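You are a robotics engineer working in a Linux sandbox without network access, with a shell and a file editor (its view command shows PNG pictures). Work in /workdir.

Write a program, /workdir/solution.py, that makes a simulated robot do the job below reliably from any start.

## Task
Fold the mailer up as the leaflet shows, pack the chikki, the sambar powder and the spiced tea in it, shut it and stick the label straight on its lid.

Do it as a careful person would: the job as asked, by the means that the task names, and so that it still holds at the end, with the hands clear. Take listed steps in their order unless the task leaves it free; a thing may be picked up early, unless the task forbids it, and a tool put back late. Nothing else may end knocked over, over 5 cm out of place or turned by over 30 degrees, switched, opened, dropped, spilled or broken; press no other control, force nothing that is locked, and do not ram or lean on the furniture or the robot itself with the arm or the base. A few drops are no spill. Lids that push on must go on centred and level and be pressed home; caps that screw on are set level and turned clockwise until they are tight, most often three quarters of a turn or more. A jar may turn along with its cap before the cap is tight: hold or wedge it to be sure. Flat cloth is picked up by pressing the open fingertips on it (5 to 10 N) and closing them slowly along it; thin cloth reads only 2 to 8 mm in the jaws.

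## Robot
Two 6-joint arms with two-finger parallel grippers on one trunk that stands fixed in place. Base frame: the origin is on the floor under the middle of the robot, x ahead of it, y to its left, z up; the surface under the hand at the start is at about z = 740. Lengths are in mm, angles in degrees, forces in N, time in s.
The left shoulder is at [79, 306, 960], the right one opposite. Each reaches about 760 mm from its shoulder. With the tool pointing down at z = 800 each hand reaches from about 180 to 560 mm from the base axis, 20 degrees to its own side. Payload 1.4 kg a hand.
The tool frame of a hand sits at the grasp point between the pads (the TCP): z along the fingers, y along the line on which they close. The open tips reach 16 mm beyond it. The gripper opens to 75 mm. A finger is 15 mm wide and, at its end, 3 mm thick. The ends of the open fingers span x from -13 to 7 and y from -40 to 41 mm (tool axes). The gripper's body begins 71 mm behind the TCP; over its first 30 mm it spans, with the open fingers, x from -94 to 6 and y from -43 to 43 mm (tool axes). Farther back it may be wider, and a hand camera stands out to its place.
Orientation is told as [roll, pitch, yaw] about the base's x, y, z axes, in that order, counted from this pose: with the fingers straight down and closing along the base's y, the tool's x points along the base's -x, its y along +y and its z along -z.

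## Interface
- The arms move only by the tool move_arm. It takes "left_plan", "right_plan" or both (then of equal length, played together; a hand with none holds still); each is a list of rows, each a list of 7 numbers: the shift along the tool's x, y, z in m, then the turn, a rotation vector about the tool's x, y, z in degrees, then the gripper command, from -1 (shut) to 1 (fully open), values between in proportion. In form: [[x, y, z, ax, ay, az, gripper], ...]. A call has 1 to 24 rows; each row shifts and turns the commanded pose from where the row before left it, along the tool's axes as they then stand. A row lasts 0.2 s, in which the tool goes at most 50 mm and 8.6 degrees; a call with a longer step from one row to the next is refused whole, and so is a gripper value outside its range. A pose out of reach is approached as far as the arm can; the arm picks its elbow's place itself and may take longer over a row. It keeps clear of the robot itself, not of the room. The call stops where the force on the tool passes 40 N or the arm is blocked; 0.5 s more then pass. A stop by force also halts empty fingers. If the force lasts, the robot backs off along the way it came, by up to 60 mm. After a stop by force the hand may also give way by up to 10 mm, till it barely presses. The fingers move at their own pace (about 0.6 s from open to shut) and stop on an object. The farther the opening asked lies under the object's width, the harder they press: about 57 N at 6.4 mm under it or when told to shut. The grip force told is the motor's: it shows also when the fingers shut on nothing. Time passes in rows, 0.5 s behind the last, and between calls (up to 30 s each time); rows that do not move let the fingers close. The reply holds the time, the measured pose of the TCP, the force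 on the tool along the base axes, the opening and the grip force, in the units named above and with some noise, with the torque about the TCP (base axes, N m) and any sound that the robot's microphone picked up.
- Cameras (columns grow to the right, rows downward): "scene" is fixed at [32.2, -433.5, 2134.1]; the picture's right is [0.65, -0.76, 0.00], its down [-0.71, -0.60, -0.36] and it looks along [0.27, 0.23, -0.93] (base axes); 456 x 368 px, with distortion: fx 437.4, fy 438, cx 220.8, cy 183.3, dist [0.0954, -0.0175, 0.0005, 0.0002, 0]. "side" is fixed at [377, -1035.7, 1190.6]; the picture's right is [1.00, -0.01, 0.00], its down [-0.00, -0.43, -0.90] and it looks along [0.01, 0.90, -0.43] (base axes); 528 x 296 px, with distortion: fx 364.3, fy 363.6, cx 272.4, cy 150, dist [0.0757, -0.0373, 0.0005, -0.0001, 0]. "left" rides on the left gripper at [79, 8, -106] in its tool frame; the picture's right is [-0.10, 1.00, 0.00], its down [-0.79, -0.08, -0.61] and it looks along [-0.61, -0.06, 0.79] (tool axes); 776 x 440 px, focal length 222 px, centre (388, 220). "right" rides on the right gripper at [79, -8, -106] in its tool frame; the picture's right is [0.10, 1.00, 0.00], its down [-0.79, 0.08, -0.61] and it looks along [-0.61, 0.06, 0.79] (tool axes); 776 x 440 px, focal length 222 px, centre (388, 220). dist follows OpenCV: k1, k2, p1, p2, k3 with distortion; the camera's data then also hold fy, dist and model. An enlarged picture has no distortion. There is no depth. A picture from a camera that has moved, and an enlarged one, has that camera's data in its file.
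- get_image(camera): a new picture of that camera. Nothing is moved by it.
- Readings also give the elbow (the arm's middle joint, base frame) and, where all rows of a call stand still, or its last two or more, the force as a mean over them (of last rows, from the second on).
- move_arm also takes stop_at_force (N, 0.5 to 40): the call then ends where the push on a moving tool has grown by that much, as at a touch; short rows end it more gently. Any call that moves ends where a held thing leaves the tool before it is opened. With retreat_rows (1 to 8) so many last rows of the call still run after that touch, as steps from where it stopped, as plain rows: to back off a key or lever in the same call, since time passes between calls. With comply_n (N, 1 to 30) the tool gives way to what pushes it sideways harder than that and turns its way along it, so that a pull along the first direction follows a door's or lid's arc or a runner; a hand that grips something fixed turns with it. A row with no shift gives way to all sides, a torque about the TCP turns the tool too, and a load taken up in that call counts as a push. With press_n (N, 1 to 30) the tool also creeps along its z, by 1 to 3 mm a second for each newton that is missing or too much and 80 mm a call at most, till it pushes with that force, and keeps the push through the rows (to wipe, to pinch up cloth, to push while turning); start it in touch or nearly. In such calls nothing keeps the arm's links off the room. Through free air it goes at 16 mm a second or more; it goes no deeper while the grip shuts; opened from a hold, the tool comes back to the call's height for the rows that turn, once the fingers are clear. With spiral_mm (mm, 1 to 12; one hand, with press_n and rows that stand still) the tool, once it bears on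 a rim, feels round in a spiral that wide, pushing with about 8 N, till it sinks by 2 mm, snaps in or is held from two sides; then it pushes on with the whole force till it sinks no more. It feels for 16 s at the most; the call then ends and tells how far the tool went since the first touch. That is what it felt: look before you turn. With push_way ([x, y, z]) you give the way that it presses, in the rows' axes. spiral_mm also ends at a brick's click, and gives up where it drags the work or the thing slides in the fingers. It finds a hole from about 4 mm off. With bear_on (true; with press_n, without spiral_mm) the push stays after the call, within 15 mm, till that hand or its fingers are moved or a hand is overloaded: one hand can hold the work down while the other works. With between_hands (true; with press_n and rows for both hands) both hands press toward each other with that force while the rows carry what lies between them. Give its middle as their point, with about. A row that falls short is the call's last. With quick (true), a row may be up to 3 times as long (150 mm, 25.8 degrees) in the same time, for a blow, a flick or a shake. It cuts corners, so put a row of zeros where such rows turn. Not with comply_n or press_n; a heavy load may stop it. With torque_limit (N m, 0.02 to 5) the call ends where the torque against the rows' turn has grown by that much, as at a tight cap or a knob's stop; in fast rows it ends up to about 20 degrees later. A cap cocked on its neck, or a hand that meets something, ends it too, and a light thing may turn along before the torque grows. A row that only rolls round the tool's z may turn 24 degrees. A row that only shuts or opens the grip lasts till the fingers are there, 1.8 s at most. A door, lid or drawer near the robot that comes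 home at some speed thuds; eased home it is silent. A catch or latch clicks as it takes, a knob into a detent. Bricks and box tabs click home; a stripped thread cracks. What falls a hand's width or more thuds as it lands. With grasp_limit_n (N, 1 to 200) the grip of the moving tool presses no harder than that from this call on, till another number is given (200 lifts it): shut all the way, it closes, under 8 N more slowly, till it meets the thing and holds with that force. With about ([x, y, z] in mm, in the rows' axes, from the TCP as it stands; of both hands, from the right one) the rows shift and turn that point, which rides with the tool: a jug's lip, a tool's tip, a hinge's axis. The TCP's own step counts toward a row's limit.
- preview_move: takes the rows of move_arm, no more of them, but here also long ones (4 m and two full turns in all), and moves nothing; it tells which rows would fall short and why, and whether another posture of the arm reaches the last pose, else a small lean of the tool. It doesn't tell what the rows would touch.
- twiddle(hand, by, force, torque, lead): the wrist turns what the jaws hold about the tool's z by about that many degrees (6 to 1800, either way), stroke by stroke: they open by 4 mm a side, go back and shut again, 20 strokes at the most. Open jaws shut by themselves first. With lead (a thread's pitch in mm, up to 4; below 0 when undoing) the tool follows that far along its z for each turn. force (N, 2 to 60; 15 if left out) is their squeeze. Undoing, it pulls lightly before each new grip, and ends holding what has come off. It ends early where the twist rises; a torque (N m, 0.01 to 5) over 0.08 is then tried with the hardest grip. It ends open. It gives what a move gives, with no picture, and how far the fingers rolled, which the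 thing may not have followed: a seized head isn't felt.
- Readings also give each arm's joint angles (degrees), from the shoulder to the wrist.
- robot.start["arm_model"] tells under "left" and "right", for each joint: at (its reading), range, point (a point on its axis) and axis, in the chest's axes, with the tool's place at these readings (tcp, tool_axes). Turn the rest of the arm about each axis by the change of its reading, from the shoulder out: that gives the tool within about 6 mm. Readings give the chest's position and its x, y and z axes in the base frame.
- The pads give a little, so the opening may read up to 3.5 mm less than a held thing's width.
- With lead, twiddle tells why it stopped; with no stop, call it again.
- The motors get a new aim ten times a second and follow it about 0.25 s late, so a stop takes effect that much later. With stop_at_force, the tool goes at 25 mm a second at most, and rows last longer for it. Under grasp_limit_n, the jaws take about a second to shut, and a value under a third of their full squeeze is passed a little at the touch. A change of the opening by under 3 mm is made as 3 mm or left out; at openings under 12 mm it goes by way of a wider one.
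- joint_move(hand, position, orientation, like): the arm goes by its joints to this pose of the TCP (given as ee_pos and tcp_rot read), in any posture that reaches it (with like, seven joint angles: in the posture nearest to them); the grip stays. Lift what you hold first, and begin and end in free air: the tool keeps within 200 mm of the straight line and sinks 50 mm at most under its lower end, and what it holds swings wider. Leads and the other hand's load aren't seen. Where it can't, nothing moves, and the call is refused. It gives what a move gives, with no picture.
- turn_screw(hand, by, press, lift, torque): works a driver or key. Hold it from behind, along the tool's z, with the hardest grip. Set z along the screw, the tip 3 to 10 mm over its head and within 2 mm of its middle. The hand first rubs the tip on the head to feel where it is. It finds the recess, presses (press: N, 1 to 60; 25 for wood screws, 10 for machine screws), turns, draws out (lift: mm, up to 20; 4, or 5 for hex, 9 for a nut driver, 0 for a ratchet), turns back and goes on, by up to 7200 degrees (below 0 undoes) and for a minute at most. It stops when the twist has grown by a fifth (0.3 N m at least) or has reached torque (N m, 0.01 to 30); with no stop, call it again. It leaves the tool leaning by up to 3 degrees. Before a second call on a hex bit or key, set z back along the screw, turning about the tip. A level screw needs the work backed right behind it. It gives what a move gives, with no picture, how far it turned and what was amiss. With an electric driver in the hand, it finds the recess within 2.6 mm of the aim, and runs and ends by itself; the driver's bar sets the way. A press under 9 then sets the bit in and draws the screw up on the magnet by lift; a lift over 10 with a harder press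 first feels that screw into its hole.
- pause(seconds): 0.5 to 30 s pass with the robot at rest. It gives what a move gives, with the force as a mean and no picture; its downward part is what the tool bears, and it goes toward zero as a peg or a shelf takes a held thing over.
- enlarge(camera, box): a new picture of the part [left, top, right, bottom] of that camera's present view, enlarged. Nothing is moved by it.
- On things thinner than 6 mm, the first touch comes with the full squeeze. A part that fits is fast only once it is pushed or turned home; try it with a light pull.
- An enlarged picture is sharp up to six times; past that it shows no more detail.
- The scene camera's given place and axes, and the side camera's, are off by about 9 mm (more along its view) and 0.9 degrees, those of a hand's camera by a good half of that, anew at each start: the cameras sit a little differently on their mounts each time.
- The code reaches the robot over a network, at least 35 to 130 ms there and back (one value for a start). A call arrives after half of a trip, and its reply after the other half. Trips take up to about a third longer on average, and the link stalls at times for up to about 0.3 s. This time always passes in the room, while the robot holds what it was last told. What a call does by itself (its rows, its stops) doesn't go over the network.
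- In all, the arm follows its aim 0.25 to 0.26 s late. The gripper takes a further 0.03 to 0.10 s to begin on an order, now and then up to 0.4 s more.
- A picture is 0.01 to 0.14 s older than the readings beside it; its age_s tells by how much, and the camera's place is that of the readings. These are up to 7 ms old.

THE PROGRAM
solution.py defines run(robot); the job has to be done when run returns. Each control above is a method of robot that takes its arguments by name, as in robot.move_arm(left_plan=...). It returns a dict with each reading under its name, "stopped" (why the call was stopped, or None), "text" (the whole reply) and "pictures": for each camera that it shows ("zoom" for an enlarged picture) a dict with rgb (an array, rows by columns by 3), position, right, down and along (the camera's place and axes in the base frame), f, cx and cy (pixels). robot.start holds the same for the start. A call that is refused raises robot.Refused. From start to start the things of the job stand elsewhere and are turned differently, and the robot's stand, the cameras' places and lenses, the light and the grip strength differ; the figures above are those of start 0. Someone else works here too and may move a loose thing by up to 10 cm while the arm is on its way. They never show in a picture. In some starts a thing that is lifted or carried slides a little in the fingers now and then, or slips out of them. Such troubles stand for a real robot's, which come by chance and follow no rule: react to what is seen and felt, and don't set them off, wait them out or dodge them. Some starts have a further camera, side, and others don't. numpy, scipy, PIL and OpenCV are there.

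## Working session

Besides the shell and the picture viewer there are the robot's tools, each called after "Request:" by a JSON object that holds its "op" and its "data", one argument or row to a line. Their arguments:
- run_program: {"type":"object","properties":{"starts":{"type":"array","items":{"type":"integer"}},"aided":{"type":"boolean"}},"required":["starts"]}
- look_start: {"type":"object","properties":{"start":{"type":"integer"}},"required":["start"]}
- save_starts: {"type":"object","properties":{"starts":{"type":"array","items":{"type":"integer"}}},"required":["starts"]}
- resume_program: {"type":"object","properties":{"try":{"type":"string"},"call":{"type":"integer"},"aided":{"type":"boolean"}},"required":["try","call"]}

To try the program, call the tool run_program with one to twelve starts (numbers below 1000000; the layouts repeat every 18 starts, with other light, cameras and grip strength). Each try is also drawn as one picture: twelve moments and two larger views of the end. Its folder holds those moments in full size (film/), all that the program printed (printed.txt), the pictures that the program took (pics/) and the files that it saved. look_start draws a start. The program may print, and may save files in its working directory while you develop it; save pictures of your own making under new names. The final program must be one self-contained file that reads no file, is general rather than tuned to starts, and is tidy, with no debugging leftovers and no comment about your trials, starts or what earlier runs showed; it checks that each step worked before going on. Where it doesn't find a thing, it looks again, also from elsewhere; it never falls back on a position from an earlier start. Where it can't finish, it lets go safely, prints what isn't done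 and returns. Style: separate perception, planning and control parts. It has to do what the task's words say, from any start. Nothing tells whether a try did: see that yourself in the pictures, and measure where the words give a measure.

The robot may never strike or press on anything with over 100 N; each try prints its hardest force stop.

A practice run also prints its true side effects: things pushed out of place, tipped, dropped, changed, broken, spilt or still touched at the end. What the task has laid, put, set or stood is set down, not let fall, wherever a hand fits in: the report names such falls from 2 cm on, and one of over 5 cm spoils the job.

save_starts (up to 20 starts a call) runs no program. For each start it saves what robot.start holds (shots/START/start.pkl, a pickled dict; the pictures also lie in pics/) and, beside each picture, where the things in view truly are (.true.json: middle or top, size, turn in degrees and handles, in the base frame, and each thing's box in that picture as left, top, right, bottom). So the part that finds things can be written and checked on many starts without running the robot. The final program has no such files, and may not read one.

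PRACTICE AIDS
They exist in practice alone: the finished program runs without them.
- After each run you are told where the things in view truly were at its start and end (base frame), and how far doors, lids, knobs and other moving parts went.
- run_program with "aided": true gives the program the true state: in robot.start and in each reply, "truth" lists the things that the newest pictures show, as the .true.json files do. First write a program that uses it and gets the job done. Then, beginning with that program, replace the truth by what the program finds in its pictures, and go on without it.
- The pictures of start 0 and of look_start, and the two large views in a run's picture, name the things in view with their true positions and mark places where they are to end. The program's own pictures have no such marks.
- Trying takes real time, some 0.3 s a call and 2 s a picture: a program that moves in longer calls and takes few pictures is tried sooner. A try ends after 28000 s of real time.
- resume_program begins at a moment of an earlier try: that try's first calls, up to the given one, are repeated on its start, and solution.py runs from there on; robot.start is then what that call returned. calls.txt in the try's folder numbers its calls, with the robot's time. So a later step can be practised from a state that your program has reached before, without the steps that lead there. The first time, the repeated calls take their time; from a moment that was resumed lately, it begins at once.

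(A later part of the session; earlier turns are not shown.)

```bash
cd /workdir; cat parts/40_room.py parts/50_control.py dev/h.py
```

```text
# ============================================================================
# Planning: free room and routes through it
# ============================================================================

def outline_maps():
    """For each panel, how far each point of the flat blank's plane lies outside it."""
    coarse = BLANK.map[2::4, 2::4]
    return np.array([cv2.distanceTransform(np.pad(np.uint8(coarse != index), 60, constant_values=1), cv2.DIST_L2, 5)
                     for index in range(len(NAMES))])


OUTLINE_MAPS = outline_maps()


class Block:
    """An upright box that stands on the table."""

    def __init__(self, frame, size):
        """frame: at the middle of its foot."""
        self.frame, self.size = frame, np.array(size, float)

    def distance(self, points):
        local = apply(inverse(self.frame), points) - EZ * self.size[2] / 2
        beyond = np.abs(local) - self.size / 2
        return np.linalg.norm(np.maximum(beyond, 0), axis=-1) + np.minimum(beyond.max(-1), 0)


ROBOT_BODY = [Block(pose((0, 0, 0)), (290, 800, 870)), Block(pose((0, 0, 0)), (90, 90, 2000))]


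class Room:
    """What an arm must keep clear of."""

    def __init__(self, frame, angles, blocks=(), other_arm=None, touched=()):
        self.table, self.blocks, self.other_arm = frame[2, 3], list(blocks), other_arm
        self.panels = np.array([index for index, name in enumerate(NAMES) if name not in touched])
        self.frames = frame @ all_placed(angles)[self.panels]

    def card_distances(self, points):
        """The distance of each point from each panel."""
        flat = (points - self.frames[:, None, :3, 3]) @ self.frames[:, :3, :3]
        cell = (flat[..., :2] - BLANK.CORNER + 60).clip(0, vec(*OUTLINE_MAPS.shape[:0:-1]) - 1).astype(int)
        return np.hypot(OUTLINE_MAPS[self.panels[:, None], cell[..., 1], cell[..., 0]], flat[..., 2] - CARD / 2) - CARD / 2

    def gaps(self, balls, working=0.0):
        """The room left to each kind of obstacle; so many mm of the fingers' ends may touch card and table."""
        centres, radii = balls
        free = np.r_[HAND_BALLS[:, 2] < 16 - working, np.ones(len(radii) - len(HAND_BALLS), bool)]
        card = (self.card_distances(centres[free]) - radii[free]).min(1)
        found = {NAMES[self.panels[card.argmin()]]: card.min(), "table": (centres[:, 2] - radii)[free].min() - self.table,
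                 "robot": min((block.distance(centres) - radii)[:-4].min() for block in ROBOT_BODY) - 10}
        if self.blocks:
            found["things"] = min((block.distance(centres) - radii).min() for block in self.blocks)
        if self.other_arm is not None:
            found["other arm"] = ball_gap(balls, self.other_arm) - 5
        return found

    def gap(self, balls, working=0.0):
        return min(self.gaps(balls, working).values())


def joint_way(postures, step):
    """The way through some postures, without the first, cut into steps."""
    way = []
    for a, b in zip(postures, postures[1:]):
        count = 1 + int((np.abs(b - a) * (1.5, 1.5, 1.5, 1, 1, 0.7)).max() / step)
        way += [a + (b - a) * (i + 1) / count for i in range(count)]
    return way


def route(room, errors, start, goal, gap, wanted=22):
    """Postures that lead from one to another with room to spare, or with the most that was found; and that room."""
    def tightest(postures, floor):
        least = wanted
        way = joint_way(postures, 3.5)
        for index in np.argsort((np.arange(len(way)) * 0.618) % 1):
            balls = arm_balls(errors, way[index], gap)
            allowed = min(max(np.linalg.norm(balls[0] - end[0], axis=1).mean(), 0) * 0.25 + spare
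                          for end, spare in zip(ends, spares))
            least = min(least, room.gap(balls) + max(wanted - allowed, 0))
            if least <= floor:
                break
        return least

    def raised(q, back, up):
        tcp = errors.true_tcp(q)
        posture, margin = errors.reading_for(shifted(tcp, EZ * up - tcp[:3, 2] * back))
        return posture if margin > 0 else q

    ends = [arm_balls(errors, q, gap) for q in (start, goal)]
    spares = [room.gap(end) - 1 for end in ends]
    chance, limits = np.random.default_rng(0), errors.linkage.LIMITS
    ways = [[]] + [[raised(start, a, b), raised(goal, a, b)] for a, b in
                   ((40, 0), (0, 40), (50, 50), (100, 0), (0, 110), (80, 110), (0, 200))]
    for _ in range(150):
        first, last = (raised(q, chance.uniform(0, 110), chance.uniform(0, 120)) for q in (start, goal))
        middle = (first + last) / 2 + chance.normal(size=6) * (20, 15, 15, 25, 25, 25)
        ways.append([first, middle.clip(limits[:, 0] + 5, limits[:, 1] - 5), last])
    best, most = [], -np.inf
    for way in ways:
        least = tightest([start] + way + [goal], most)
        if least > most:
            best, most = way, least
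        if most >= wanted - 3:
            break
    return best + [goal], most

# ============================================================================
# Control
# ============================================================================

class Aim:
    """Where a point of the hand is to be, how the tool is turned, how far it is open and how it pushes there."""

    def __init__(self, place, rotation, gap=0.0, on=(0, 0, 16), push=(0, 0, 0)):
        self.on, self.gap, self.push = np.array(on, float), float(gap), np.array(push, float)
        self.place, self.rotation = np.array(place, float), rotation

    @property
    def tcp(self):
        return pose(self.place - self.rotation @ self.on, self.rotation)

    def but(self, **changes):
        return Aim(**{**vars(self), **changes})

    def moved(self, shift):
        return self.but(place=self.place + shift)

    def into(self, frame):
        """This aim, given in a frame, in the frame's parent."""
        turn = frame[:3, :3]
        return self.but(place=apply(frame, self.place), rotation=turn @ self.rotation, push=turn @ self.push)

    def toward(self, goal, part):
        start = apply(self.tcp, goal.on)
        return Aim(start + (goal.place - start) * part,
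                   self.rotation @ rot(turn_of(self.rotation.T @ goal.rotation) * part),
                   self.gap + (goal.gap - self.gap) * part, goal.on, self.push + (goal.push - self.push) * part)


def spaced(start, aims, step, turn):
    """The way through some aims, cut into rows of at most this step and turn."""
    rows = []
    for goal in aims:
        change = difference(start.tcp, goal.tcp)
        count = max(np.linalg.norm(change[:3]) / step, np.linalg.norm(change[3:]) / turn,
                    np.linalg.norm(goal.push - start.push) / 2.5, abs(goal.gap - start.gap) / max(step, 8), 0.1)
        count = int(np.ceil(count))
        rows += [start.toward(goal, (i + 1) / count) for i in range(count)]
        start = goal
    return rows


class Hand:
    """One arm: what it reads, what it was told, and where its fingers truly are."""

    FRICTION = vec(0.15, 0.4, 0.35, 0.2, 0.22, 0.15)  # how far each joint trails its command
    STIFFNESS = vec(80, 80, 80, 11, 11, 11) * 1000 * np.pi / 180  # N mm a degree

    def __init__(self, name, start):
        self.name, self.sign = name, 1 if name == "left" else -1
        self.linkage = Linkage(start["arm_model"][name], np.array(start["chest position"]))
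        self.read(start)
        self.errors = Errors(self.linkage, inverse(self.reading) @ camera_pose(start["pictures"][name]))
        self.restart(self.gap)

    def read(self, reply):
        self.reading = read_pose(reply[self.name + "_ee_pos"], reply[self.name + "_tcp_rot"])
        self.q = self.linkage.solve(self.reading)[0]
        self.force = np.array(reply[self.name + "_wrist_force"])
        self.gap = reply[self.name + "_finger_gap"]

    def restart(self, gap):
        """Takes the measured pose as the commanded one."""
        tcp = self.tcp
        self.aim = Aim(tcp[:3, 3], tcp[:3, :3], gap, (0, 0, 0))
        self.command, self.aim_q, self.lead, self.behind = self.reading, self.q, np.zeros(6), False

    def rebase(self):
        """Puts the aim where the standing command truly leads, after the errors have been estimated anew."""
        tcp = self.errors.true_tcp(self.aim_q)
        self.aim = self.aim.but(place=apply(tcp, self.aim.on), rotation=tcp[:3, :3])

    @property
    def tcp(self):
        return self.errors.true_tcp(self.q)

    def camera(self):
        return self.tcp @ self.errors.true_mount()

    def balls(self):
        return arm_balls(self.errors, self.q, self.gap)

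    def margin(self, aim):
        return self.errors.reading_for(aim.tcp)[1]

    def row(self, aim):
        """The row that reaches an aim: each joint leads by its friction and by its share of the push."""
        q, _ = self.errors.reading_for(aim.tcp)
        self.lead = np.clip(self.lead + 3 * (q - self.aim_q), -self.FRICTION, self.FRICTION)
        _, points, axes = self.linkage.chain(q)
        strain = np.cross(axes, aim.place - points) @ aim.push / self.STIFFNESS
        limits = self.linkage.LIMITS
        command = self.linkage.forward(np.clip(q + self.lead + strain, limits[:, 0] + 0.7, limits[:, 1] - 0.7))
        step = difference(self.command, command)
        excess = max(np.linalg.norm(step[:3]) / 49, np.linalg.norm(step[3:]) / 8.4, 1)
        step, self.behind = step / excess, excess > 1
        self.command, self.aim, self.aim_q = self.command @ nudge(step), aim, q
        return [*(step[:3] / 1000).tolist(), *step[3:].tolist(), float(np.clip(aim.gap / 37.5 - 1, -1, 1))]


class Motion:
    """Moves the hands along ways given as aims in the base frame."""

    def __init__(self, robot):
        self.robot = robot
        self.left, self.right = Hand("left", robot.start), Hand("right", robot.start)
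        self.hands = (self.left, self.right)

    def take(self, reply):
        for hand in self.hands:
            hand.read(reply)
        self.reply = reply
        return reply

    def play(self, ways, **options):
        """Plays rows for one hand or both; tells why it stopped, if it did."""
        length = max(len(way) for way in ways.values())
        for first in range(0, length, 24):
            plans = {}
            for hand, way in ways.items():
                rows = (way + [way[-1]] * length)[first:min(length, first + 24)]
                plans[hand.name + "_plan"] = [hand.row(aim) for aim in rows]
            reply = self.take(self.robot.move_arm(**plans, **options))
            if reply["stopped"] or "now the measured one" in reply["text"]:
                for hand in ways:
                    hand.restart(hand.aim.gap)
                return reply["stopped"] or "a pose was out of reach"
        if any(hand.behind for hand in ways):
            return self.play({hand: [hand.aim] * 3 for hand in ways}, **options)
        return None

    def go(self, hand, aims, step=35, turn=6, **options):
        return self.play({hand: spaced(hand.aim, aims, step, turn)}, **options)

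    def travel(self, hand, postures, aim):
        """Goes through these postures by the joints, so that the wrist never meets its stops, and ends at an aim."""
        frames = [hand.errors.true_tcp(q) for q in joint_way([hand.aim_q] + postures, 10)[:-1]]
        return self.go(hand, [Aim(frame[:3, 3], frame[:3, :3], aim.gap, (0, 0, 0)) for frame in frames] + [aim], 45, 8)

    def resync(self, hand):
        """Makes the commanded pose known exactly; the hand must be in free air."""
        self.take(self.robot.joint_move(hand=hand.name, position=hand.command[:3, 3].tolist(),
                                        orientation=[float(a) for a in told_angles(hand.command)]))


import pickle
np.set_printoptions(precision=1,suppress=True,linewidth=200)
LOGF=open('log.txt','w')
def P(*a): print(*a,file=LOGF,flush=True)
def tool(z,y):
    z=unit(np.array(z,float)); y=np.array(y,float); y=unit(y-z*(y@z)); return np.stack([cross(y,z),y,z],1)
def stance(cam,lean=0,pitch=0):
    '''cam: heading (deg, mailer frame) the camera stands toward; lean: hand body toward +X; pitch: fingers point toward +Y'''
    return rot(EX*pitch)@rot(EY*lean)@rot(EZ*(cam-180))@FINGERS_DOWN
TNAMES={'mailer front wall':'front','mailer back wall':'back','mailer lid':'lid','mailer tuck flap':'flap'}
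for s_,w_ in ((1,'right'),(-1,'left')):
    TNAMES.update({f'mailer {w_} front ear':('front ear',s_),f'mailer {w_} back ear':('back ear',s_),f'mailer {w_} outer wall':('outer',s_),f'mailer {w_} wall top':('top',s_),f'mailer {w_} inner wall':('inner',s_),f'mailer {w_} lid wing':('wing',s_),f'mailer {w_} wing':('wing',s_)})
def short(k): return k if isinstance(k,str) else ''.join(w[0] for w in k[0].split())+'+-'[k[1]<0]
class Count:
    def __init__(s,robot,n): s.r,s.n,s.start,s.Refused=robot,n,robot.start,robot.Refused
    def __getattr__(s,k):
        def f(**a):
            s.n+=1; r=getattr(s.r,k)(**a); s.last=r; upd(r); return r
        return f
TANG={}; ANG={}; M=np.eye(4); TRUE={}; BLOCKS=[]; DATA=[]; SHOTS=[0]
def upd(r):
    for t in r.get('truth',[]):
        TRUE[t['name']]=t
        if t['name'] in TNAMES and 'now' in t: TANG[TNAMES[t['name']]]=t['now']
def fix(): M[:]=B.frame; ANG.update(B.angles)
def tr():
    t=TRUE.get('mailer'); seen=[TNAMES.get(x['name']) for x in RB.last.get('truth',[])]
    return ('T%s y%s t%s '%([int(c) for c in t['centre']],t['yaw'],t['tilt']) if t else '')+' '.join('%s=%d'%(short(k),round(v)) for k,v in TANG.items() if abs(v)>1.5 and k in seen)
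def est(): return 'E%s '%B.values[:4]+' '.join('%s=%d'%(short(k),round(v)) for k,v in B.angles.items() if abs(v)>1.5)
def show(h,tag=''):
    Mi=inverse(M); a=h.aim; P('#%d'%RB.n,tag,h.name[0],'aim',apply(Mi,a.place),'is',apply(Mi@h.tcp,a.on),'F',h.force@M[:3,:3],'o%.0f'%np.linalg.norm(other(h).force),'g%.1f/%.0f'%(h.gap,m.reply[h.name+'_grip_force']),(m.reply['stopped'] or '')[:90],*[l[:200] for l in m.reply['text'].split('\n') if any(w in l for w in ('sound','hear','short','clear','reach'))],tr())
def other(h): return R if h is L else L
def room(h,ang=None,touched=(),arm=True): return Room(M,ang or ANG,BLOCKS,other(h).balls() if arm else None,touched)
def balls(h,a): return arm_balls(h.errors,h.errors.reading_for(a.into(M).tcp)[0],a.gap)
def score(h,a,ang=None,touched=(),working=28,arm=True):
    d=room(h,ang,touched,arm).gaps(balls(h,a),working); d['reach']=h.margin(a.into(M)); n=min(d,key=d.get); return round(d[n]),short(n)
def go(h,*aims,tag=None,ok=False,**k):
    lo=min(h.margin(a.into(M)) for a in aims); g=min(ball_gap(balls(h,a),other(h).balls()) for a in aims)
    if g<12: P('  arms gap',round(g))
    if g<-5: raise Halt('arms')
    why=m.go(h,[a.into(M) for a in aims],**k)
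    if tag is not None or why or lo<4: show(h,str(tag)+('' if lo>4 else ' MARGIN %d'%lo))
    if why and not ok: raise Halt(why)
    return why
class Halt(Exception): pass
def park(h,z=130,x=230,y=-10):
    s=-h.sign; swing(h,Aim((s*x,y,z),stance(90-90*s,s*15),h.aim.gap),keep=True)
def run(robot):
    try: main(robot)
    except Halt as e: P('HALT',e)
    except Exception:
        import traceback; P(traceback.format_exc()[-900:])
    pickle.dump(DATA,open('data.pkl','wb'))
def both(la,ra,step=20,turn=5,tag=None,**k):
    lw,rw=[],[]; l0,r0=L.aim,R.aim
    for a,b in zip(la,ra):
        a,b=a.into(M),b.into(M); n=max(len(spaced(l0,[a],step,turn)),len(spaced(r0,[b],step,turn)))
        lw+=[l0.toward(a,(i+1)/n) for i in range(n)]; rw+=[r0.toward(b,(i+1)/n) for i in range(n)]; l0,r0=a,b
    why=m.play({L:lw,R:rw},**k)
    if tag is not None or why: show(L,tag); show(R,tag)
    return why
def swing(h,a,touched=(),keep=False):
    q,mar=h.errors.reading_for(a.into(M).tcp)
    if mar<3: P('swing margin',h.name,round(mar),q)
    o=other(h)
    if ball_gap(balls(h,a),o.balls())<40 and not o.aim.push.any() and not keep: park(o)
    way,least=route(room(h,touched=touched),h.errors,h.aim_q,q,a.gap)
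    if least<15: P('  route room',round(least),len(way),score(h,a,working=0))
    why=m.travel(h,way,a.into(M))
    if why: show(h,'swing'); raise Halt(why)
    d=difference(h.reading,h.command)
    if np.linalg.norm(d[:3])>9 or np.linalg.norm(d[3:])>4: P('  DESYNC',h.name,d); m.resync(h)
def here(h): return h.aim.into(inverse(M))
def wait(s,tag=None):
    m.take(RB.pause(seconds=s))
    if tag is not None: P('#%d'%RB.n,tag,tr())
def pic(c): RB.get_image(camera=c); P('#%d'%RB.n,'pic',c,tr())
def zoom(c,p,half=60):
    if c in('left','right'): C=(L if c=='left' else R).camera(); f,cx,cy=222,388,220
    else: p0=START['pictures'][c]; C=camera_pose(p0); f,cx,cy=p0['f'],p0['cx'],p0['cy']
    d=apply(inverse(C)@M,p); u,v=cx+f*d[0]/d[2],cy+f*d[1]/d[2]
    return RB.enlarge(camera=c,box=[int(u-half),int(v-half*.6),int(u+half),int(v+half*.6)])
def view_of(h,picture):
    view=View(picture); C=inverse(h.camera())
    for o in m.hands: c,r=o.balls(); view.hide(apply(C,c),r)
    return view
def draw(view,sk,txt=''):
    im=np.clip(view.rgb,0,255).astype(np.uint8).copy(); mt=sk.matches()
    for p,q in zip(sk.pixels,mt): cv2.circle(im,(int(p[0]*4),int(p[1]*4)),4,(0,255,0) if q>.4 else (255,0,0),-1,shift=2)
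    cv2.putText(im,txt,(5,430),0,0.6,(255,255,0),2); return im
def look(h,tag='',scans={},quiet=False,need=0.5):
    picture=RB.get_image(camera=h.name)['pictures'][h.name]
    DATA.append(dict(n=RB.n,cam=h.name,pic=picture,reply={k:v for k,v in m.reply.items() if k!='pictures'},truth=dict(TRUE),ang=dict(TANG),state=state(),command=h.command))
    B.new_posture(h.errors,h.q); B.loosen(0.2,0.05,0.3); view=view_of(h,picture); t0=apply(inverse(B.frame)@h.tcp,(0,0,16))
    f=Fit(B,view,h.errors,h.camera); f.learn_card()
    for name,c in scans.items():
        a,sc=f.scan(name,c); B.expect(name,a,4); f=Fit(B,view,h.errors,h.camera)
    f.refine(); q=f.quality(); cv2.imwrite('look_%03d.png'%RB.n,draw(view,f.sketch(),'%d %s %s %.2f'%(RB.n,h.name,tag,q[0]))[...,::-1])
    if q[0]>need: f.accept()
    else: f.reject()
    for o in m.hands: o.rebase()
    fix()
    if not quiet or q[0]<0.7: P('#%d'%RB.n,'look',tag,h.name[0],'q%.2f/%d'%q,'d',apply(inverse(B.frame)@h.tcp,(0,0,16))-t0,est(),tr())
    return q[0]
def state(): return dict(values=B.values.copy(),cov=B.covariance.copy(),postures=[h.errors.posture for h in m.hands],true=dict(TRUE))
def done(tag=''):
    S={k:v for k,v in START.items() if k not in('pictures','truth','text')}; S['pictures']={k:{a:b for a,b in v.items() if a!='rgb'} for k,v in START['pictures'].items()}; pickle.dump((RB.n,state(),S),open('state_%d.pkl'%RB.n,'wb')); P('== #%d %s'%(RB.n,tag),est())
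def setup(start):
    global m,L,R,B
    m=Motion(type('S',(),{'start':start})); L,R=m.hands; B=Belief([L.errors,R.errors])
def restore(st):
    B.values[:]=st['values']; B.covariance[:]=st['cov']; L.errors.posture,R.errors.posture=st['postures']; TRUE.update(st['true']); fix(); blocks()
def blocks():
    BLOCKS[:]=[Block(pose((*t['centre'][:2],740),rot(EZ*t['yaw'])),t['size']) for n,t in TRUE.items() if n in('chikki','sambar powder','spiced tea','label feeder')]
def begin(robot,free=True):
    global RB,START
    n=0
    if 'STATE' in globals():
        import base64; n,st,START=pickle.loads(base64.b64decode(STATE))
    else: START=robot.start
    RB=Count(robot,n); RB.last=robot.start; setup(START); m.robot=RB; upd(robot.start); blocks()
    m.take(robot.start if 'left_ee_pos' in robot.start else RB.pause(seconds=0.5))
    if n: restore(st)
    for h in m.hands: h.restart(h.gap if h.gap>1 else 0)
    if n and free:
        for h in m.hands: m.resync(h)
def survey():
    B.assume([0,1,3],[400,40,-90],[300,300,90]); fix()
    ways={h:spaced(h.aim,[Aim((310,h.sign*150,990),FINGERS_DOWN,75)],40,6) for h in m.hands}; m.play(ways)
    for h in m.hands:
        p=RB.get_image(camera=h.name)['pictures'][h.name]; view=view_of(h,p); B.new_posture(h.errors,h.q)
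        g=np.mgrid[300:600:8,-450:450:8,740:741].reshape(3,-1).T; seen=apply(inverse(h.camera()),g); c=view.at(view.project(seen[view.shows(seen)]))
        t=tint(c)@unit(TINT_OVER_TABLE); table=np.median(c[(t>np.percentile(t,10))&(t<np.percentile(t,45))],0); view.card=table*np.exp([0.3,0.08,-0.11])
        if h is L:
            x=Fit(B,view,h.errors,h.camera).locate(np.arange(-180,180,4),350); B.assume([0,1,3],x,[30,30,5]); P('located',x)
            v0=B.values.copy(); f=Fit(B,view,h.errors,h.camera); f.learn_card(); f.refine(0.4,10)
        else:
            f=Fit(B,view,h.errors,h.camera); f.learn_card(); f.refine(1,12)
        q=f.quality(); P('survey',q,est(),tr()); f.accept(); cv2.imwrite('look_%03d.png'%RB.n,draw(view,f.sketch())[...,::-1])
        DATA.append(dict(n=RB.n,cam=h.name,pic=p,reply={k:v for k,v in m.reply.items() if k!='pictures'},truth=dict(TRUE),ang=dict(TANG),state=state(),command=h.command))
    for h in m.hands: h.rebase()
    fix(); blocks()
def fingertips(h):
    view=View(RB.enlarge(camera=h.name,box=[283,136,493,255])['pictures']['zoom'])
    tips=np.array([(5.7,s*(h.gap/2+2),16) for s in (-1,1)]); red=view.rgb[...,0]
    pred=lambda:view.project(apply(inverse(h.errors.true_mount()),tips)).ravel()
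    dark=red<0.55*np.median(red[:100])+0.45*np.percentile(red[-30:],20); n,lab=cv2.connectedComponents(np.uint8(dark)); seen=[]
    for p in pred().reshape(2,2):
        row=lab[-5]; xs=np.flatnonzero(row); x=xs[np.abs(xs-p[0]-np.sign(p[0]-388)*60).argmin()]
        ys,xs=np.nonzero(lab==row[x]); seen+=[xs[ys<ys.min()+3].mean(),ys.min()-0.5]
    P('tips',h.name,np.array(seen)-pred()); B.observe(pred,np.array(seen),1.5,B.part[h.errors][16:22]); h.rebase()
def calibrate():
    for h in m.hands:
        m.go(other(h),[Aim((300,-h.sign*380,950),FINGERS_DOWN,75)]); Z=rot(EZ*-B.values[3])
        swing(h,Aim((0,20,45),Z@FINGERS_DOWN,75)); look(h); fingertips(h)
        for p,r in (((0,0,70),rot(EX*-h.sign*25)@rot(EZ*-h.sign*90)),((0,0,70),rot(EY*-25)@rot(EX*h.sign*15)@rot(EZ*-h.sign*30))):
            swing(h,Aim(p,Z@r@FINGERS_DOWN,75)); look(h)
```

```bash
cd /workdir; cat dev/ops.py dev/e2.py
```

```text
def moved(shift=6,turn=1.5,**k): B.loosen(shift,turn)
def expect(d):
    for k,(v,s) in d.items(): B.expect(k,v,s)
    fix()
class Track:
    def __init__(s,h): s.h,s.off=h,np.zeros(3)
    def __call__(s,*aims,tag=None,gain=0.8,**k):
        h=s.h; why=go(h,*[a.moved(s.off) for a in aims],**k)
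        e=apply(inverse(M)@h.tcp,aims[-1].on)-aims[-1].place; s.off=(s.off-gain*e).clip(-30,30); s.e=e
        if tag is not None: P('#%d'%RB.n,tag,h.name[0],'err',e,'rot',turn_of((inverse(M)@h.tcp)[:3,:3]@aims[-1].rotation.T),'off',s.off,'F',h.force@M[:3,:3],'g%.1f'%h.gap,tr())
        return why
def shove(goal,N=3):
    G=inverse(M)@goal; A={};C={}
    for h in m.hands:
        s=-h.sign; e=1 if apply(G,(s*155,0,0))[1]<0 else -1
        C[h]=Aim((s*156,e*64,0),stance(90+90*h.sign,s*5),0,(0,0,16)); A[h]=C[h].moved((s*12,e*12,0))
        swing(h,A[h].moved((0,0,50)))
    both(*[[A[h].moved((0,0,8)),A[h].moved((0,0,0)),A[h].but(push=(0,0,-N))] for h in m.hands],step=10)
    n=int(np.linalg.norm(G[:3,3])/10+abs(turn_of(G[:3,:3])[2])/4)+1
    ways=[]
    for h in m.hands:
        w=[A[h]]+[C[h].into(blend(np.eye(4),G,i/n)) for i in range(n+1)]
        d=[unit(b.place-a.place) for a,b in zip(w,w[1:])]; d.append(d[-1])
        ways.append([a.but(push=vec(0,0,-N)+0.5*N*e) for a,e in zip(w,d)])
    both(*ways)
    both(*[[w[-1].but(push=(0,0,0)).moved((0,0,3)),w[-1].but(push=(0,0,0)).moved((0,0,70))] for w in ways])
    B.assume([0,1,3],[*goal[:2,3],heading(goal[:,0])],[10,10,3]); fix(); look(L,'shoved')
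def clamp(h,name,along,width,inset,flip,press=19,top=40,lim=14,hold=2,lat=6):
    p=PANELS[name]; parent=np.eye(4); span=width-inset
    R0=rot(p.axis*-3)@tool((0,0,-1),-p.out*flip); A0=p.crease+p.axis*along+p.out*inset+EZ*1.5
    def aim(th,g,cmd,force,dz=0,on=1,lat=0):
        a=Aim(A0,rot(p.axis*th)@R0,cmd,(0,flip*g/2,16)); o=vec(0,flip*g/2*on,16)
        return a.but(on=o,place=apply(a.tcp,o),push=-EZ*force-p.out*lat).moved((0,0,dz))
    g=min(span+7,75); tip=lambda s:apply(inverse(M)@h.tcp,(0,s*flip*h.gap/2,16)); gf=lambda:'g%.1f/%.0f'%(h.gap,m.reply[h.name+'_grip_force'])
    swing(h,aim(0,g,g,0,30)); look(h,'clamp',quiet=True); T=Track(h); T(aim(0,g,g,0,10),gain=0.7); T.off[2]=0
    T(aim(0,g,g,0,0),aim(0,g,g,6,0,0),aim(0,g,g,press,0,0.55),step=4,gain=0)
    c=span-14; o=['A%.1f,z%.1f'%((tip(1)-p.crease)@p.out,tip(1)[2])]
    m.play({h:[aim(0,span,c,press,0,0.6).moved(T.off).into(M)]*6},grasp_limit_n=lim)
    o+=[gf(),'B%.1f,z%.1f'%((tip(-1)-p.crease)@p.out-width,tip(-1)[2])]; sp=h.gap
    why=go(h,aim(0,sp,c,press,0,0.8,lat=lat),*[aim(t,sp,c,press,lat=lat) for t in np.linspace(0,top,int(top/3)+2)[1:]],ok=True); o+=[gf(),tr()]
    wait(hold); r=0.5*(top-10)+9; gg=min(h.gap+10,75)
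    go(h,aim(r,sp,c,press,lat=lat/2),aim(r,sp,gg,press*.7),aim(r,sp,gg,6),aim(r,sp,gg,0,8),aim(0,sp,gg,0,60),step=20,turn=6,ok=True,grasp_limit_n=200)
    P(short(name),h.name[0],*o); moved(); r=0.42*(top-7); expect({name:(r*0.7,7)})
    if name=='back': expect({'base':(r*0.7,8)})
    m.resync(h); look(h,'clamped')
def hold(h,x,y,N=17,lean=40,gap=75):
    s=-h.sign; a=Aim((x,y,3),stance(90-90*s,s*lean),gap,(7,0,16))
    swing(h,a.moved((0,0,30))); go(h,a.moved((0,0,10))); go(h,a.moved((0,0,0)),a.but(push=(0,0,-N)),step=4)
def unhold(h,up=40):
    a=here(h).but(push=(0,0,0)); go(h,a.moved((0,0,2)),a.moved((0,0,up)))
def crease_len(name): return {'front':190,'back':190,'lid':174,'flap':165}.get(name) or {'front ear':58,'back ear':58,'wing':106,'outer':120,'top':113,'inner':112}[name[0]]
def moment(th,L): return np.sign(th)*2.2*L*np.radians(min(abs(th),0.343*abs(th)+7))
def pad_aim(name,along,width,Rt,flip,gaps,ang=None):
    """pad of finger on side -flip pushes the edge, then its tip the face"""
    p=PANELS[name]; parent=placed(p.parent,ang or ANG); Rp=parent[:3,:3].T@Rt; k=2.2*crease_len(name)*np.pi/180
    def at_(th,over,H=0,load=1,out=0,dz=0):
        gap=gaps(th) if callable(gaps) else gaps
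        Bn=p.bend(th); d=Bn[:3,:3]@p.out; n=Bn[:3,2]; edge=apply(Bn,p.crease+p.axis*along+p.out*width-EZ*1.5)
        z=Rp[:,2]; z2=unit(z-p.axis*(z@p.axis))
        if z2@n<0: tip=edge+z*over/(z@z2); rad=width
        else: tip=edge-d*over; rad=width-over
        f=n*load*k*(0.343*th+7)/rad-d*H
        return Aim(tip+p.out*out+EZ*dz,Rp,gap,(5,-flip*gap/2,16),f).into(parent)
    return at_
def face(name,spot,way,flip,gap,ang,off=0):
    """fingertips at spot (flat blank), pointing along heading `way` in the panel's plane"""
    Rt=tool((cosd(way),sind(way),0),EZ*flip)
    return Aim((*spot,1.5+off),Rt,gap,(0,0,16)).into(placed(name,ang))
def wing_aim(s,spot):
    nm=('wing',s)
    def a(back,lid,fold,lam,gap=0,load=1,axial=4,out=0,off=0):
        ang={'back':back,'lid':lid,nm:fold}; way=90+s*(90+lam)
        r=face(nm,(s*spot[0]-out*cosd(way),spot[1]-out*sind(way)),way,s,gap,ang,off)
        Bk=placed('back',ang)[:3,:3]; V=(moment(back,190)-moment(lid,174))/62.7+0.4
        return r.but(push=load*(V*Bk[:,2]-axial*Bk[:,1]))
    return a
def deep_hold(h,x,N=16,lean=22):
    s=-h.sign; Rt=stance(90-90*s,s*lean)
    def a(y,z,g,n=0): return Aim((x+s*z*sind(lean)/cosd(lean),y,3+z),Rt,g,(7,0,16),(0,0,-n))
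    swing(h,a(-45,115,75)); go(h,a(-45,40,75),step=30); go(h,a(-50,8,75),a(-52,0,75,3),step=8)
    go(h,a(-57,0,30,3),a(-59,0,0,3),a(-59,0,0,3),a(-59,0,0,3),a(-59,0,0,N),step=15,tag='deep'); moved(); expect({'base':(0,1)}); return a
def deep_off(h):
    x=here(h).but(push=(0,0,0)); go(h,x,x.but(gap=25).moved((0,0,1)),x.but(gap=25).moved((0,0,3)),x.but(gap=25).moved(-x.rotation[:,2]*90),ok=True)
def push_front(top=146):
    hold(L,-20,85,17,40)
    Rt=stance(0,30,10); flip=1 if Rt[1,1]>0 else -1
    a=pad_aim('front',-15,62.3,Rt,flip,lambda t:np.interp(t,(45,100),(75,25))); th=ANG['front']; ov=62*sind(th)
    swing(R,a(th,ov,0,0,14,40)); moved(3,1); look(R,'front'); T=Track(R)
    T(a(th,ov,0,0,12,10)); T(a(th,ov,0,0,12,0),a(th,ov,0,0,12,0).but(push=(0,0,-2)),step=5,gain=0)
    T(a(th,ov,3,0,0,0).but(push=(0,3,-2)),a(th,ov,5,0.3),step=4,tag='edge',gain=0)
    H=lambda t:np.interp(t,(10,30,60,90),(6,4,1,0)); O=lambda t:np.interp(t,(50,90),(ov,18))
    ts=[th,30,50,70,90,108,124,136,top,top]
    for t0,t1 in zip(ts,ts[1:]):
        T(*[a(t,O(t),H(t)) for t in np.linspace(t0,t1,5)[1:]],tag=t1,gain=0.6)
    expect({'front':(top,5),('front ear',1):(-25,10),('front ear',-1):(-25,10)}); look(R,'over'); wait(5); show(R)
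    go(R,*[a(t,18,0,(t-90)/(top-90)).moved(T.off*(t-90)/(top-90)) for t in np.linspace(top,90,5)],a(80,18,0,0),a(80,18,0,0,0,50))
    expect({'front':(87,5),('front ear',1):(-12,8),('front ear',-1):(-12,8)}); unhold(L); look(R,'front done')
def wing_pass(h,lam,path,fold,end,hold=5):
    s=-h.sign; nm=('wing',s); a=wing_aim(s,(102,153))
    def ready():
        b,l,w=ANG['back'],ANG['lid'],ANG[nm]; Lid=placed('lid',ANG)
        return b,l,a(b,l,fold,lam,32,0).moved(-Lid[:3,2]*(fold-w)/6.3),Lid[:3,:3]@vec(s*cosd(lam),sind(lam),0)*55
    b,l,o,out=ready(); P('score',score(h,o.moved(out+EZ*10)),score(h,o,touched=[nm]),[score(h,a(*p,lam),{**ANG,'back':p[0],'lid':p[1],nm:p[2]},[nm]) for p in path])
    swing(h,o.moved(out+EZ*10),keep=True); B.loosen(0,0,[0,1,4,3]+[1]*13); look(h,'wing'); b,l,o,out=ready(); T=Track(h)
    T(o.moved(out*0.8)); T(o,tag='in'); look(h,'in')
    T(*[a(b,l,fold,lam,0,0)]*3,tag='shut',gain=0); path=[(b,l,fold)]+path
    for t0,t1 in zip(path,path[1:]):
        T(*[a(*p,lam) for p in np.linspace(t0,t1,5)[1:]],tag=t1,gain=0.6)
    for i in range(2): T(*[a(*t1,lam)]*8,tag='hold',gain=0.6)
    zoom('side',(0,30,60),90); wait(hold-3); show(h); off=T.off
    go(h,*[a(*p[:3],lam,0,p[3]).moved(off*p[3]) for p in np.linspace((*t1,1),(*end,0),8)[1:]],tag='return')
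    go(h,a(*end,lam,30,0),a(*end,lam,30,0),a(*end,lam,30,0,out=50),tag='off',ok=True)
    moved(3,1); expect({'back':(end[0],8),'lid':(end[1],8),nm:(end[2],8)}); look(h,'passed')
def main(robot):
    begin(robot)
    deep_hold(R,-15); look(R,'held'); done('held')
    wing_pass(L,0,[(35,-12,42),(55,-25,42),(80,-35,38),(105,-45,30)],38,(62,-22,15)); done('pass1')
    wing_pass(L,25,[(85,-35,25),(110,-45,20),(128,-52,10),(143,-55,0)],25,(87,-29,8),7)
    deep_off(R); pic('side'); done()
```

View /workdir/viz/leaf.png

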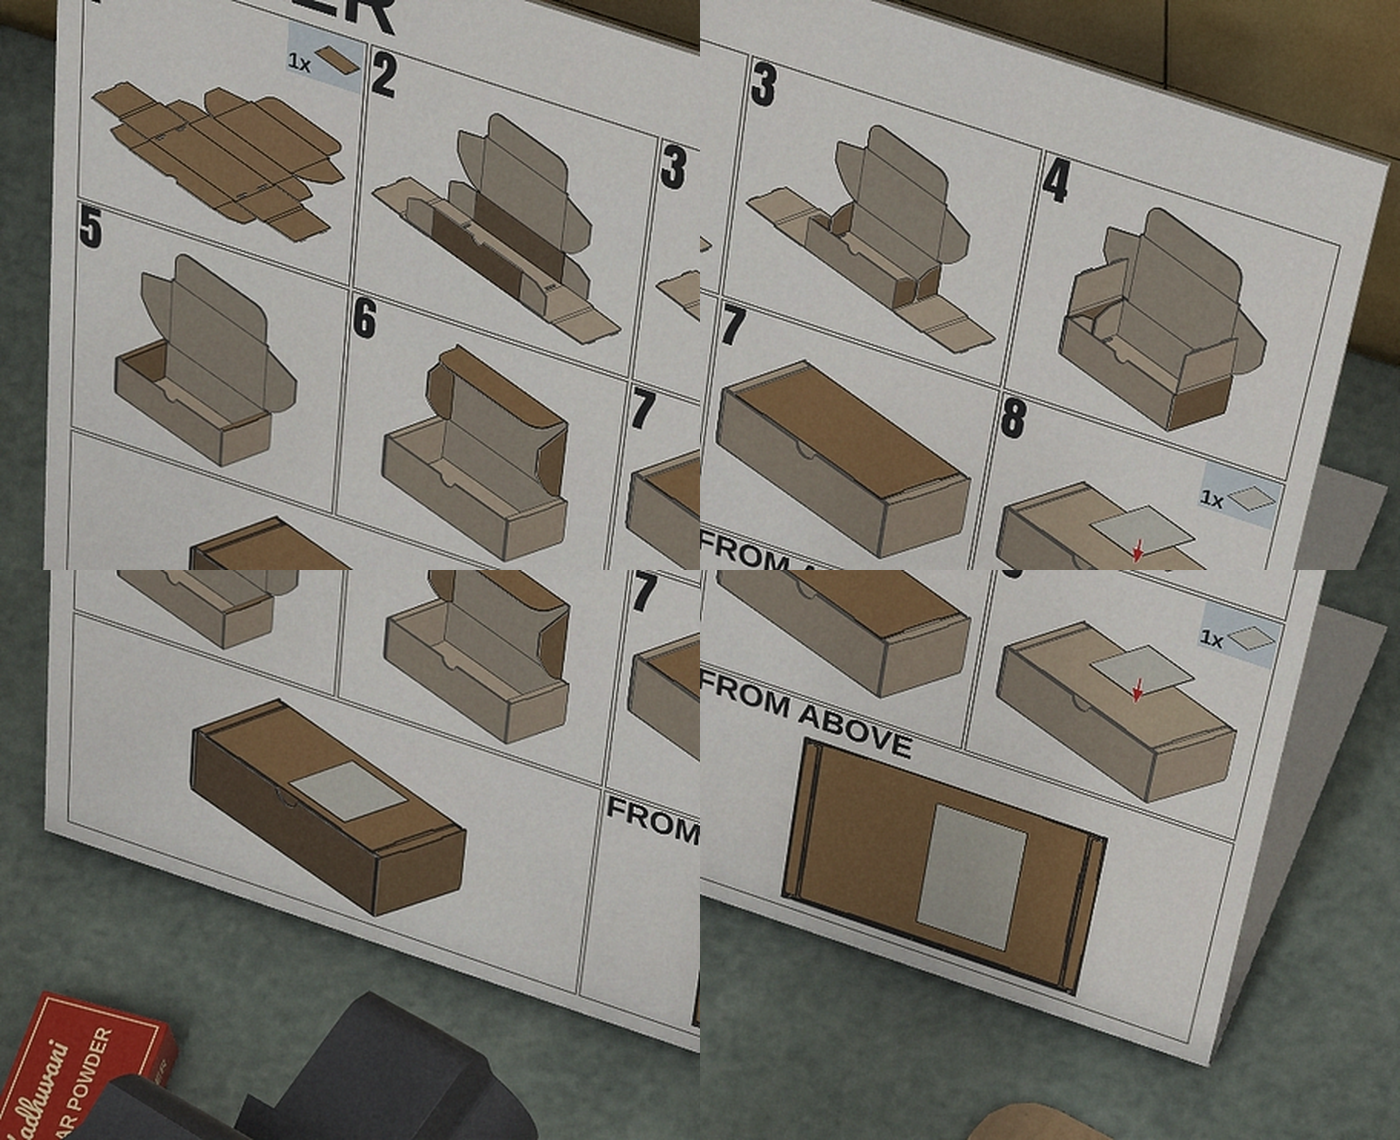

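```bash
cd /workdir; ls runs/045*/ runs/045*/film; cat runs/045*/log.txt | cut -c1-260; ls -la --time-style=full-iso runs/ | tail -30
```

```text
runs/045_start10/:
calls.txt
data.pkl
film
film.png
log.txt
look_102.png
look_104.png
look_107.png
look_119.png
look_121.png
look_124.png
look_136.png
pics
printed.txt
solution.py
state_102.pkl
state_119.pkl
state_138.pkl

runs/045_start10/film:
00_30s.png
01_42s.png
02_58s.png
03_71s.png
04_91s.png
05_104s.png
06_124s.png
07_140s.png
08_166s.png
09_184s.png
10_219s.png
11_241s.png
#101 deep r aim [-15. -59.   3.] is [-10.4 -57.2   2. ] F [-0.1  1.9 15.8] o1 g2.1/59  T[367, 9, 742] y-87.0 t0 fe+=-6 i-=14 fe-=-6 front=89 back=17
#102 look held r q0.84/103 d [-1.2 -4.2  1. ] E[372.2   4.4 739.7 -86.8] front=82 back=17 fe+=-9 i+=12 fe-=-8 i-=14 T[367, 9, 742] y-87.0 t0 fe+=-6 i-=14 fe-=-6 front=89 back=17
== #102 held E[372.2   4.4 739.7 -86.8] front=82 back=17 fe+=-9 i+=12 fe-=-8 i-=14
score (38, 'table') (28, 'table') [(37, 'be-'), (38, 'be-'), (36, 'be-'), (10, 'i-')]
#104 look wing l q0.74/182 d [-0.3 -1.4  0.7] E[372.6   5.9 739.6 -87.3] front=82 back=17 fe+=-9 i+=12 fe-=-7 i-=14 T[367, 9, 742] y-87.0 t0 fe+=-6 i-=14 fe-=-6 front=89 back=17
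#106 in l err [-10.6   1.1  -4. ] rot [-0.8  1.4  1.4] off [ 8.1 -2.   5.6] F [-2.8  4.7 -1.4] g32.2 T[366, 8, 741] y-88.0 t0 fe+=-6 fe-=-6 front=89 back=16
#107 look in l q0.53/172 d [-4.  -0.1 -0.5] E[372.3   4.1 739.3 -87.3] front=82 back=17 fe+=-9 i+=12 fe-=-7 i-=14 T[366, 8, 741] y-88.0 t0 fe+=-6 fe-=-6 front=89 back=16
#108 shut l err [-4.2  1.3  2.9] rot [-1.1  1.5  2. ] off [ 8.1 -2.   5.6] F [-3.7 -0.7  1.2] g1.8 T[364, 5, 741] y-90.0 t0 fe+=-6 fe-=-6 w-=40 front=89 back=9 lid=4
#109 (35, -12, 42) l err [-2.5  2.2  2.2] rot [0.2 1.6 1.8] off [ 9.6 -3.3  4.2] F [-3.1  8.5 -1.7] g1.8 T[364, 5, 743] y-90.0 t1 fe+=-6 fe-=-6 w-=46 front=90 back=20 lid=-2
#110 (55, -25, 42) l err [-2.2  8.6  2.8] rot [1.6 1.8 2.3] off [10.9 -8.5  2.6] F [-3.3  8.  -0.3] g1.8 T[364, 5, 746] y-90.0 t5 fe+=-6 fe-=-6 w-=47 front=94 back=26 lid=-2
#111 (80, -35, 38) l err [-2.8 12.2  7.3] rot [4.4 1.9 3.6] off [ 12.6 -15.8  -1.8] F [-4.4  8.8  1.4] g2.1 T[363, 5, 747] y-90.0 t6 fe+=-6 i-=14 fe-=-6 w-=46 front=95 back=44 lid=-3
#112 (105, -45, 30) l err [-6.2 14.   1.3] rot [5.  2.7 6.9] off [ 16.3 -24.2  -2.6] F [-3.9  7.8  6.4] g2.1 T[363, 6, 741] y-89.0 t0 fe+=-6 i-=14 fe-=-6 w-=42 front=90 back=69 lid=-5
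#113 hold l err [-5.6  9.5  1.9] rot [6.  2.8 7.3] off [ 19.7 -29.9  -3.8] F [-6.5  8.3  4.7] g2.1 T[363, 6, 741] y-89.0 t0 fe+=-6 i-=14 fe-=-6 w-=42 front=90 back=72 lid=-6
#114 hold l err [-4.9  7.1  2.1] rot [6.7 3.2 8.2] off [ 22.6 -30.   -5.1] F [-8.   6.7  5.9] g2.1 T[363, 6, 741] y-89.0 t0 fe+=-6 i-=14 fe-=-6 w-=44 front=90 back=72 lid=-6
#116  l aim [-80.3  22.   89.1] is [-104.8   58.9   95. ] F [-8.7  7.   6.3] o17 g2.1/59  T[363, 6, 741] y-89.0 t0 fe+=-6 i-=14 fe-=-6 w-=44 front=90 back=72 lid=-6
#117 return l aim [-101.5  109.9   80. ] is [-112.5  119.3   72.7] F [-3.5 -3.   0.9] o15 g1.8/59  T[363, 6, 742] y-89.0 t0 fe+=-6 i-=14 fe-=-6 w-=20 front=90 back=42
#118 off l aim [-149.8  101.6   89.9] is [-149.3  103.3   91.1] F [ 1.  -0.2 -1.6] o16 g29.7/0  T[363, 6, 742] y-89.0 t0 fe+=-6 i-=14 fe-=-6 w-=23 front=90 back=35
#119 look passed l q0.59/188 d [-6.1 -2.3  1.4] E[370.7   3.2 739.2 -89.6] base=2 front=82 back=38 lid=-3 fe+=-9 i+=12 fe-=-7 w-=20 i-=14 T[363, 6, 742] y-89.0 t0 fe+=-6 i-=14 fe-=-6 w-=23 front=90 back=35
== #119 pass1 E[370.7   3.2 739.2 -89.6] base=2 front=82 back=38 lid=-3 fe+=-9 i+=12 fe-=-7 w-=20 i-=14
score (-5, 'reach') (15, 'reach') [(26, 'lid'), (25, 'lid'), (25, 'lid'), (19, 'i-')]
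swing margin left -5 [ -1.7  82.2  17.1  92.8 -52.8  35.1]
#121 look wing l q0.67/181 d [-1.1  6.5  2.2] E[368.3   3.3 738.8 -89.8] base=2 front=83 back=37 lid=-2 fe+=-5 i+=13 fe-=-7 w-=24 i-=14 T[363, 6, 742] y-89.0 t0 fe+=-6 fe-=-6 w-=23 front=90 back=35
#123 in l err [ 0.9 -6.7 -5.5] rot [-0.5  0.1 -0.1] off [-0.6  2.6  2.5] F [-0.6  5.9 -2.3] g32.9 T[363, 6, 742] y-89.0 t0 fe+=-6 i-=14 fe-=-6 w-=23 front=90 back=34
#124 look in l q0.19/196 d [0. 0. 0.] E[368.3   3.3 738.8 -89.8] base=2 front=83 back=37 lid=-2 fe+=-5 i+=13 fe-=-7 w-=24 i-=14 T[363, 6, 742] y-89.0 t0 fe+=-6 i-=14 fe-=-6 w-=23 front=90 back=34
#125 shut l err [ 0.1 -0.7  0.6] rot [-1.2  0.1  0.1] off [-0.6  2.6  2.5] F [ 0.4 -0.9 -0.8] g2.1 T[363, 6, 744] y-89.0 t2 fe+=-6 fe-=-6 w-=25 front=92 back=32
#126 (85, -35, 25) l err [ 0.3  7.9 -1.6] rot [ 2.  -0.1 -0.3] off [-0.8 -2.1  3.4] F [0.1 7.6 1.5] g2.1 T[361, 6, 745] y-89.0 t3 fe+=-6 fe-=-6 w-=24 front=94 back=62 lid=-13
#127 (110, -45, 20) l err [-3.3  8.3 -2.1] rot [3.8 1.3 0.4] off [ 1.2 -7.1  4.7] F [-1.   8.1  2.6] g2.1 T[358, 8, 741] y-87.0 t0 fe+=-6 i-=14 fe-=-6 w-=19 front=91 back=84 lid=-14
#128 (128, -52, 10) l err [-3.4 14.7  5.9] rot [6.2 2.1 0.8] off [  3.2 -15.9   1.2] F [0.2 6.3 9.7] g2.1 T[358, 8, 741] y-87.0 t0 fe+=-6 i-=14 fe-=-6 w-=9 front=91 back=94 lid=-10
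#129 (143, -55, 0) l err [-2.5 11.2 12.6] rot [6.7 0.9 1.3] off [  4.8 -22.6  -6.4] F [-4.1  0.6 18.2] g2.1 T[358, 8, 741] y-87.0 t0 fe+=-6 i-=14 fe-=-6 front=91 back=109 lid=-14
#130 hold l err [-2.5  8.3 10.6] rot [6.5 0.1 2. ] off [  6.3 -27.6 -12.7] F [-7.2  1.  21.2] g2.1 T[358, 8, 741] y-87.0 t0 fe+=-6 i-=14 fe-=-6 front=90 back=110 lid=-15
#131 hold l err [ -1.3 -13.2  -5.6] rot [ 0.8 -0.6  2.3] off [  7.1 -19.7  -9.4] F [-5.8  4.4 13.6] g2.1 T[358, 8, 741] y-87.0 t0 fe+=-6 i-=14 be-=-8 fe-=-6 front=90 back=139 lid=-50
#133  l aim [-95.7 -17.6  57.8] is [-103.1   -4.4   63.7] F [-6.   3.5 13.4] o18 g2.1/59  T[358, 8, 741] y-87.0 t0 fe+=-6 i-=14 be-=-12 fe-=-6 front=90 back=141 lid=-52
#134 return l aim [-101.9   77.1   91.8] is [-104.3   74.4   91.8] F [-1.7 -6.1 -0.4] o16 g2.1/59  T[358, 8, 744] y-87.0 t3 fe+=-6 i-=14 fe-=-6 w-=7 front=93 back=77 lid=-23
#135 off l aim [-146.7   82.9  113. ] is [-147.8   83.4  113.6] F [ 1.5 -5.  -0.6] o16 g30.1/0  T[359, 8, 742] y-87.0 t0 fe+=-6 i-=14 fe-=-6 w-=10 front=90 back=74
#136 look passed l q0.72/159 d [1.  8.1 1. ] E[365.1   1.9 738.7 -88.1] front=84 back=77 lid=-19 fe+=-5 i+=13 fe-=-7 w-=8 i-=14 T[359, 8, 742] y-87.0 t0 fe+=-6 i-=14 fe-=-6 w-=10 front=90 back=74
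#138 pic side T[359, 8, 741] y-87.0 t0 fe+=-6 i-=14 fe-=-6 w-=10 front=84 back=74 lid=-23
== #138  E[365.1   1.9 738.7 -88.1] front=84 back=77 lid=-19 fe+=-5 i+=13 fe-=-7 w-=8 i-=14
drwxr-xr-x  4 agent agent 4096 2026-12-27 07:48:46.356180237 +0000 017_start10
drwxr-xr-x  4 agent agent 4096 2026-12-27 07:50:46.968174821 +0000 018_start10
drwxr-xr-x  4 agent agent 4096 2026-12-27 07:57:48.068155909 +0000 019_start10
drwxr-xr-x  4 agent agent 4096 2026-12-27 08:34:51.760056046 +0000 020_start10
drwxr-xr-x  4 agent agent 4096 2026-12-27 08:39:33.516043393 +0000 021_start10
drwxr-xr-x  4 agent agent 4096 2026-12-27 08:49:34.620016398 +0000 022_start10
drwxr-xr-x  4 agent agent 4096 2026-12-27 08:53:59.924004483 +0000 023_start10
drwxr-xr-x  4 agent agent 4096 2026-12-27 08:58:43.939991728 +0000 024_start10
drwxr-xr-x  4 agent agent 4096 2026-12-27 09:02:53.627980515 +0000 025_start10
drwxr-xr-x  4 agent agent 4096 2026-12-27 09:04:28.199976268 +0000 026_start10
drwxr-xr-x  4 agent agent 4096 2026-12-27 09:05:45.903972778 +0000 027_start10
drwxr-xr-x  4 agent agent 4096 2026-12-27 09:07:22.023968462 +0000 028_start10
drwxr-xr-x  4 agent agent 4096 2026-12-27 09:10:22.383960362 +0000 029_start10
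drwxr-xr-x  4 agent agent 4096 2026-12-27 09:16:47.519943066 +0000 030_start10
drwxr-xr-x  4 agent agent 4096 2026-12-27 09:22:17.499928247 +0000 031_start10
drwxr-xr-x  4 agent agent 4096 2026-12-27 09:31:33.467903279 +0000 032_start10
drwxr-xr-x  4 agent agent 4096 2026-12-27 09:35:16.039893284 +0000 033_start10
drwxr-xr-x  4 agent agent 4096 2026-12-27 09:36:44.259889322 +0000 034_start10
drwxr-xr-x  4 agent agent 4096 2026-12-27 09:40:16.519879789 +0000 035_start10
drwxr-xr-x  4 agent agent 4096 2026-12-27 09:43:57.271869876 +0000 036_start10
drwxr-xr-x  4 agent agent 4096 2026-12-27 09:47:57.411859091 +0000 037_start10
drwxr-xr-x  4 agent agent 4096 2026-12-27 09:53:28.671844215 +0000 038_start10
drwxr-xr-x  4 agent agent 4096 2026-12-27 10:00:20.059825740 +0000 039_start10
drwxr-xr-x  4 agent agent 4096 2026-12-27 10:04:11.299815355 +0000 040_start10
drwxr-xr-x  4 agent agent 4096 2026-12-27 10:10:43.327797749 +0000 041_start10
drwxr-xr-x  4 agent agent 4096 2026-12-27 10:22:23.759766294 +0000 042_start10
drwxr-xr-x  4 agent agent 4096 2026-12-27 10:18:01.011778094 +0000 042_start4
drwxr-xr-x  4 agent agent 4096 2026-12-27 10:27:34.943752319 +0000 043_start10
drwxr-xr-x  4 agent agent 4096 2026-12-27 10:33:00.471737700 +0000 044_start10
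drwxr-xr-x  4 agent agent 4096 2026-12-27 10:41:06.779715860 +0000 045_start10
```

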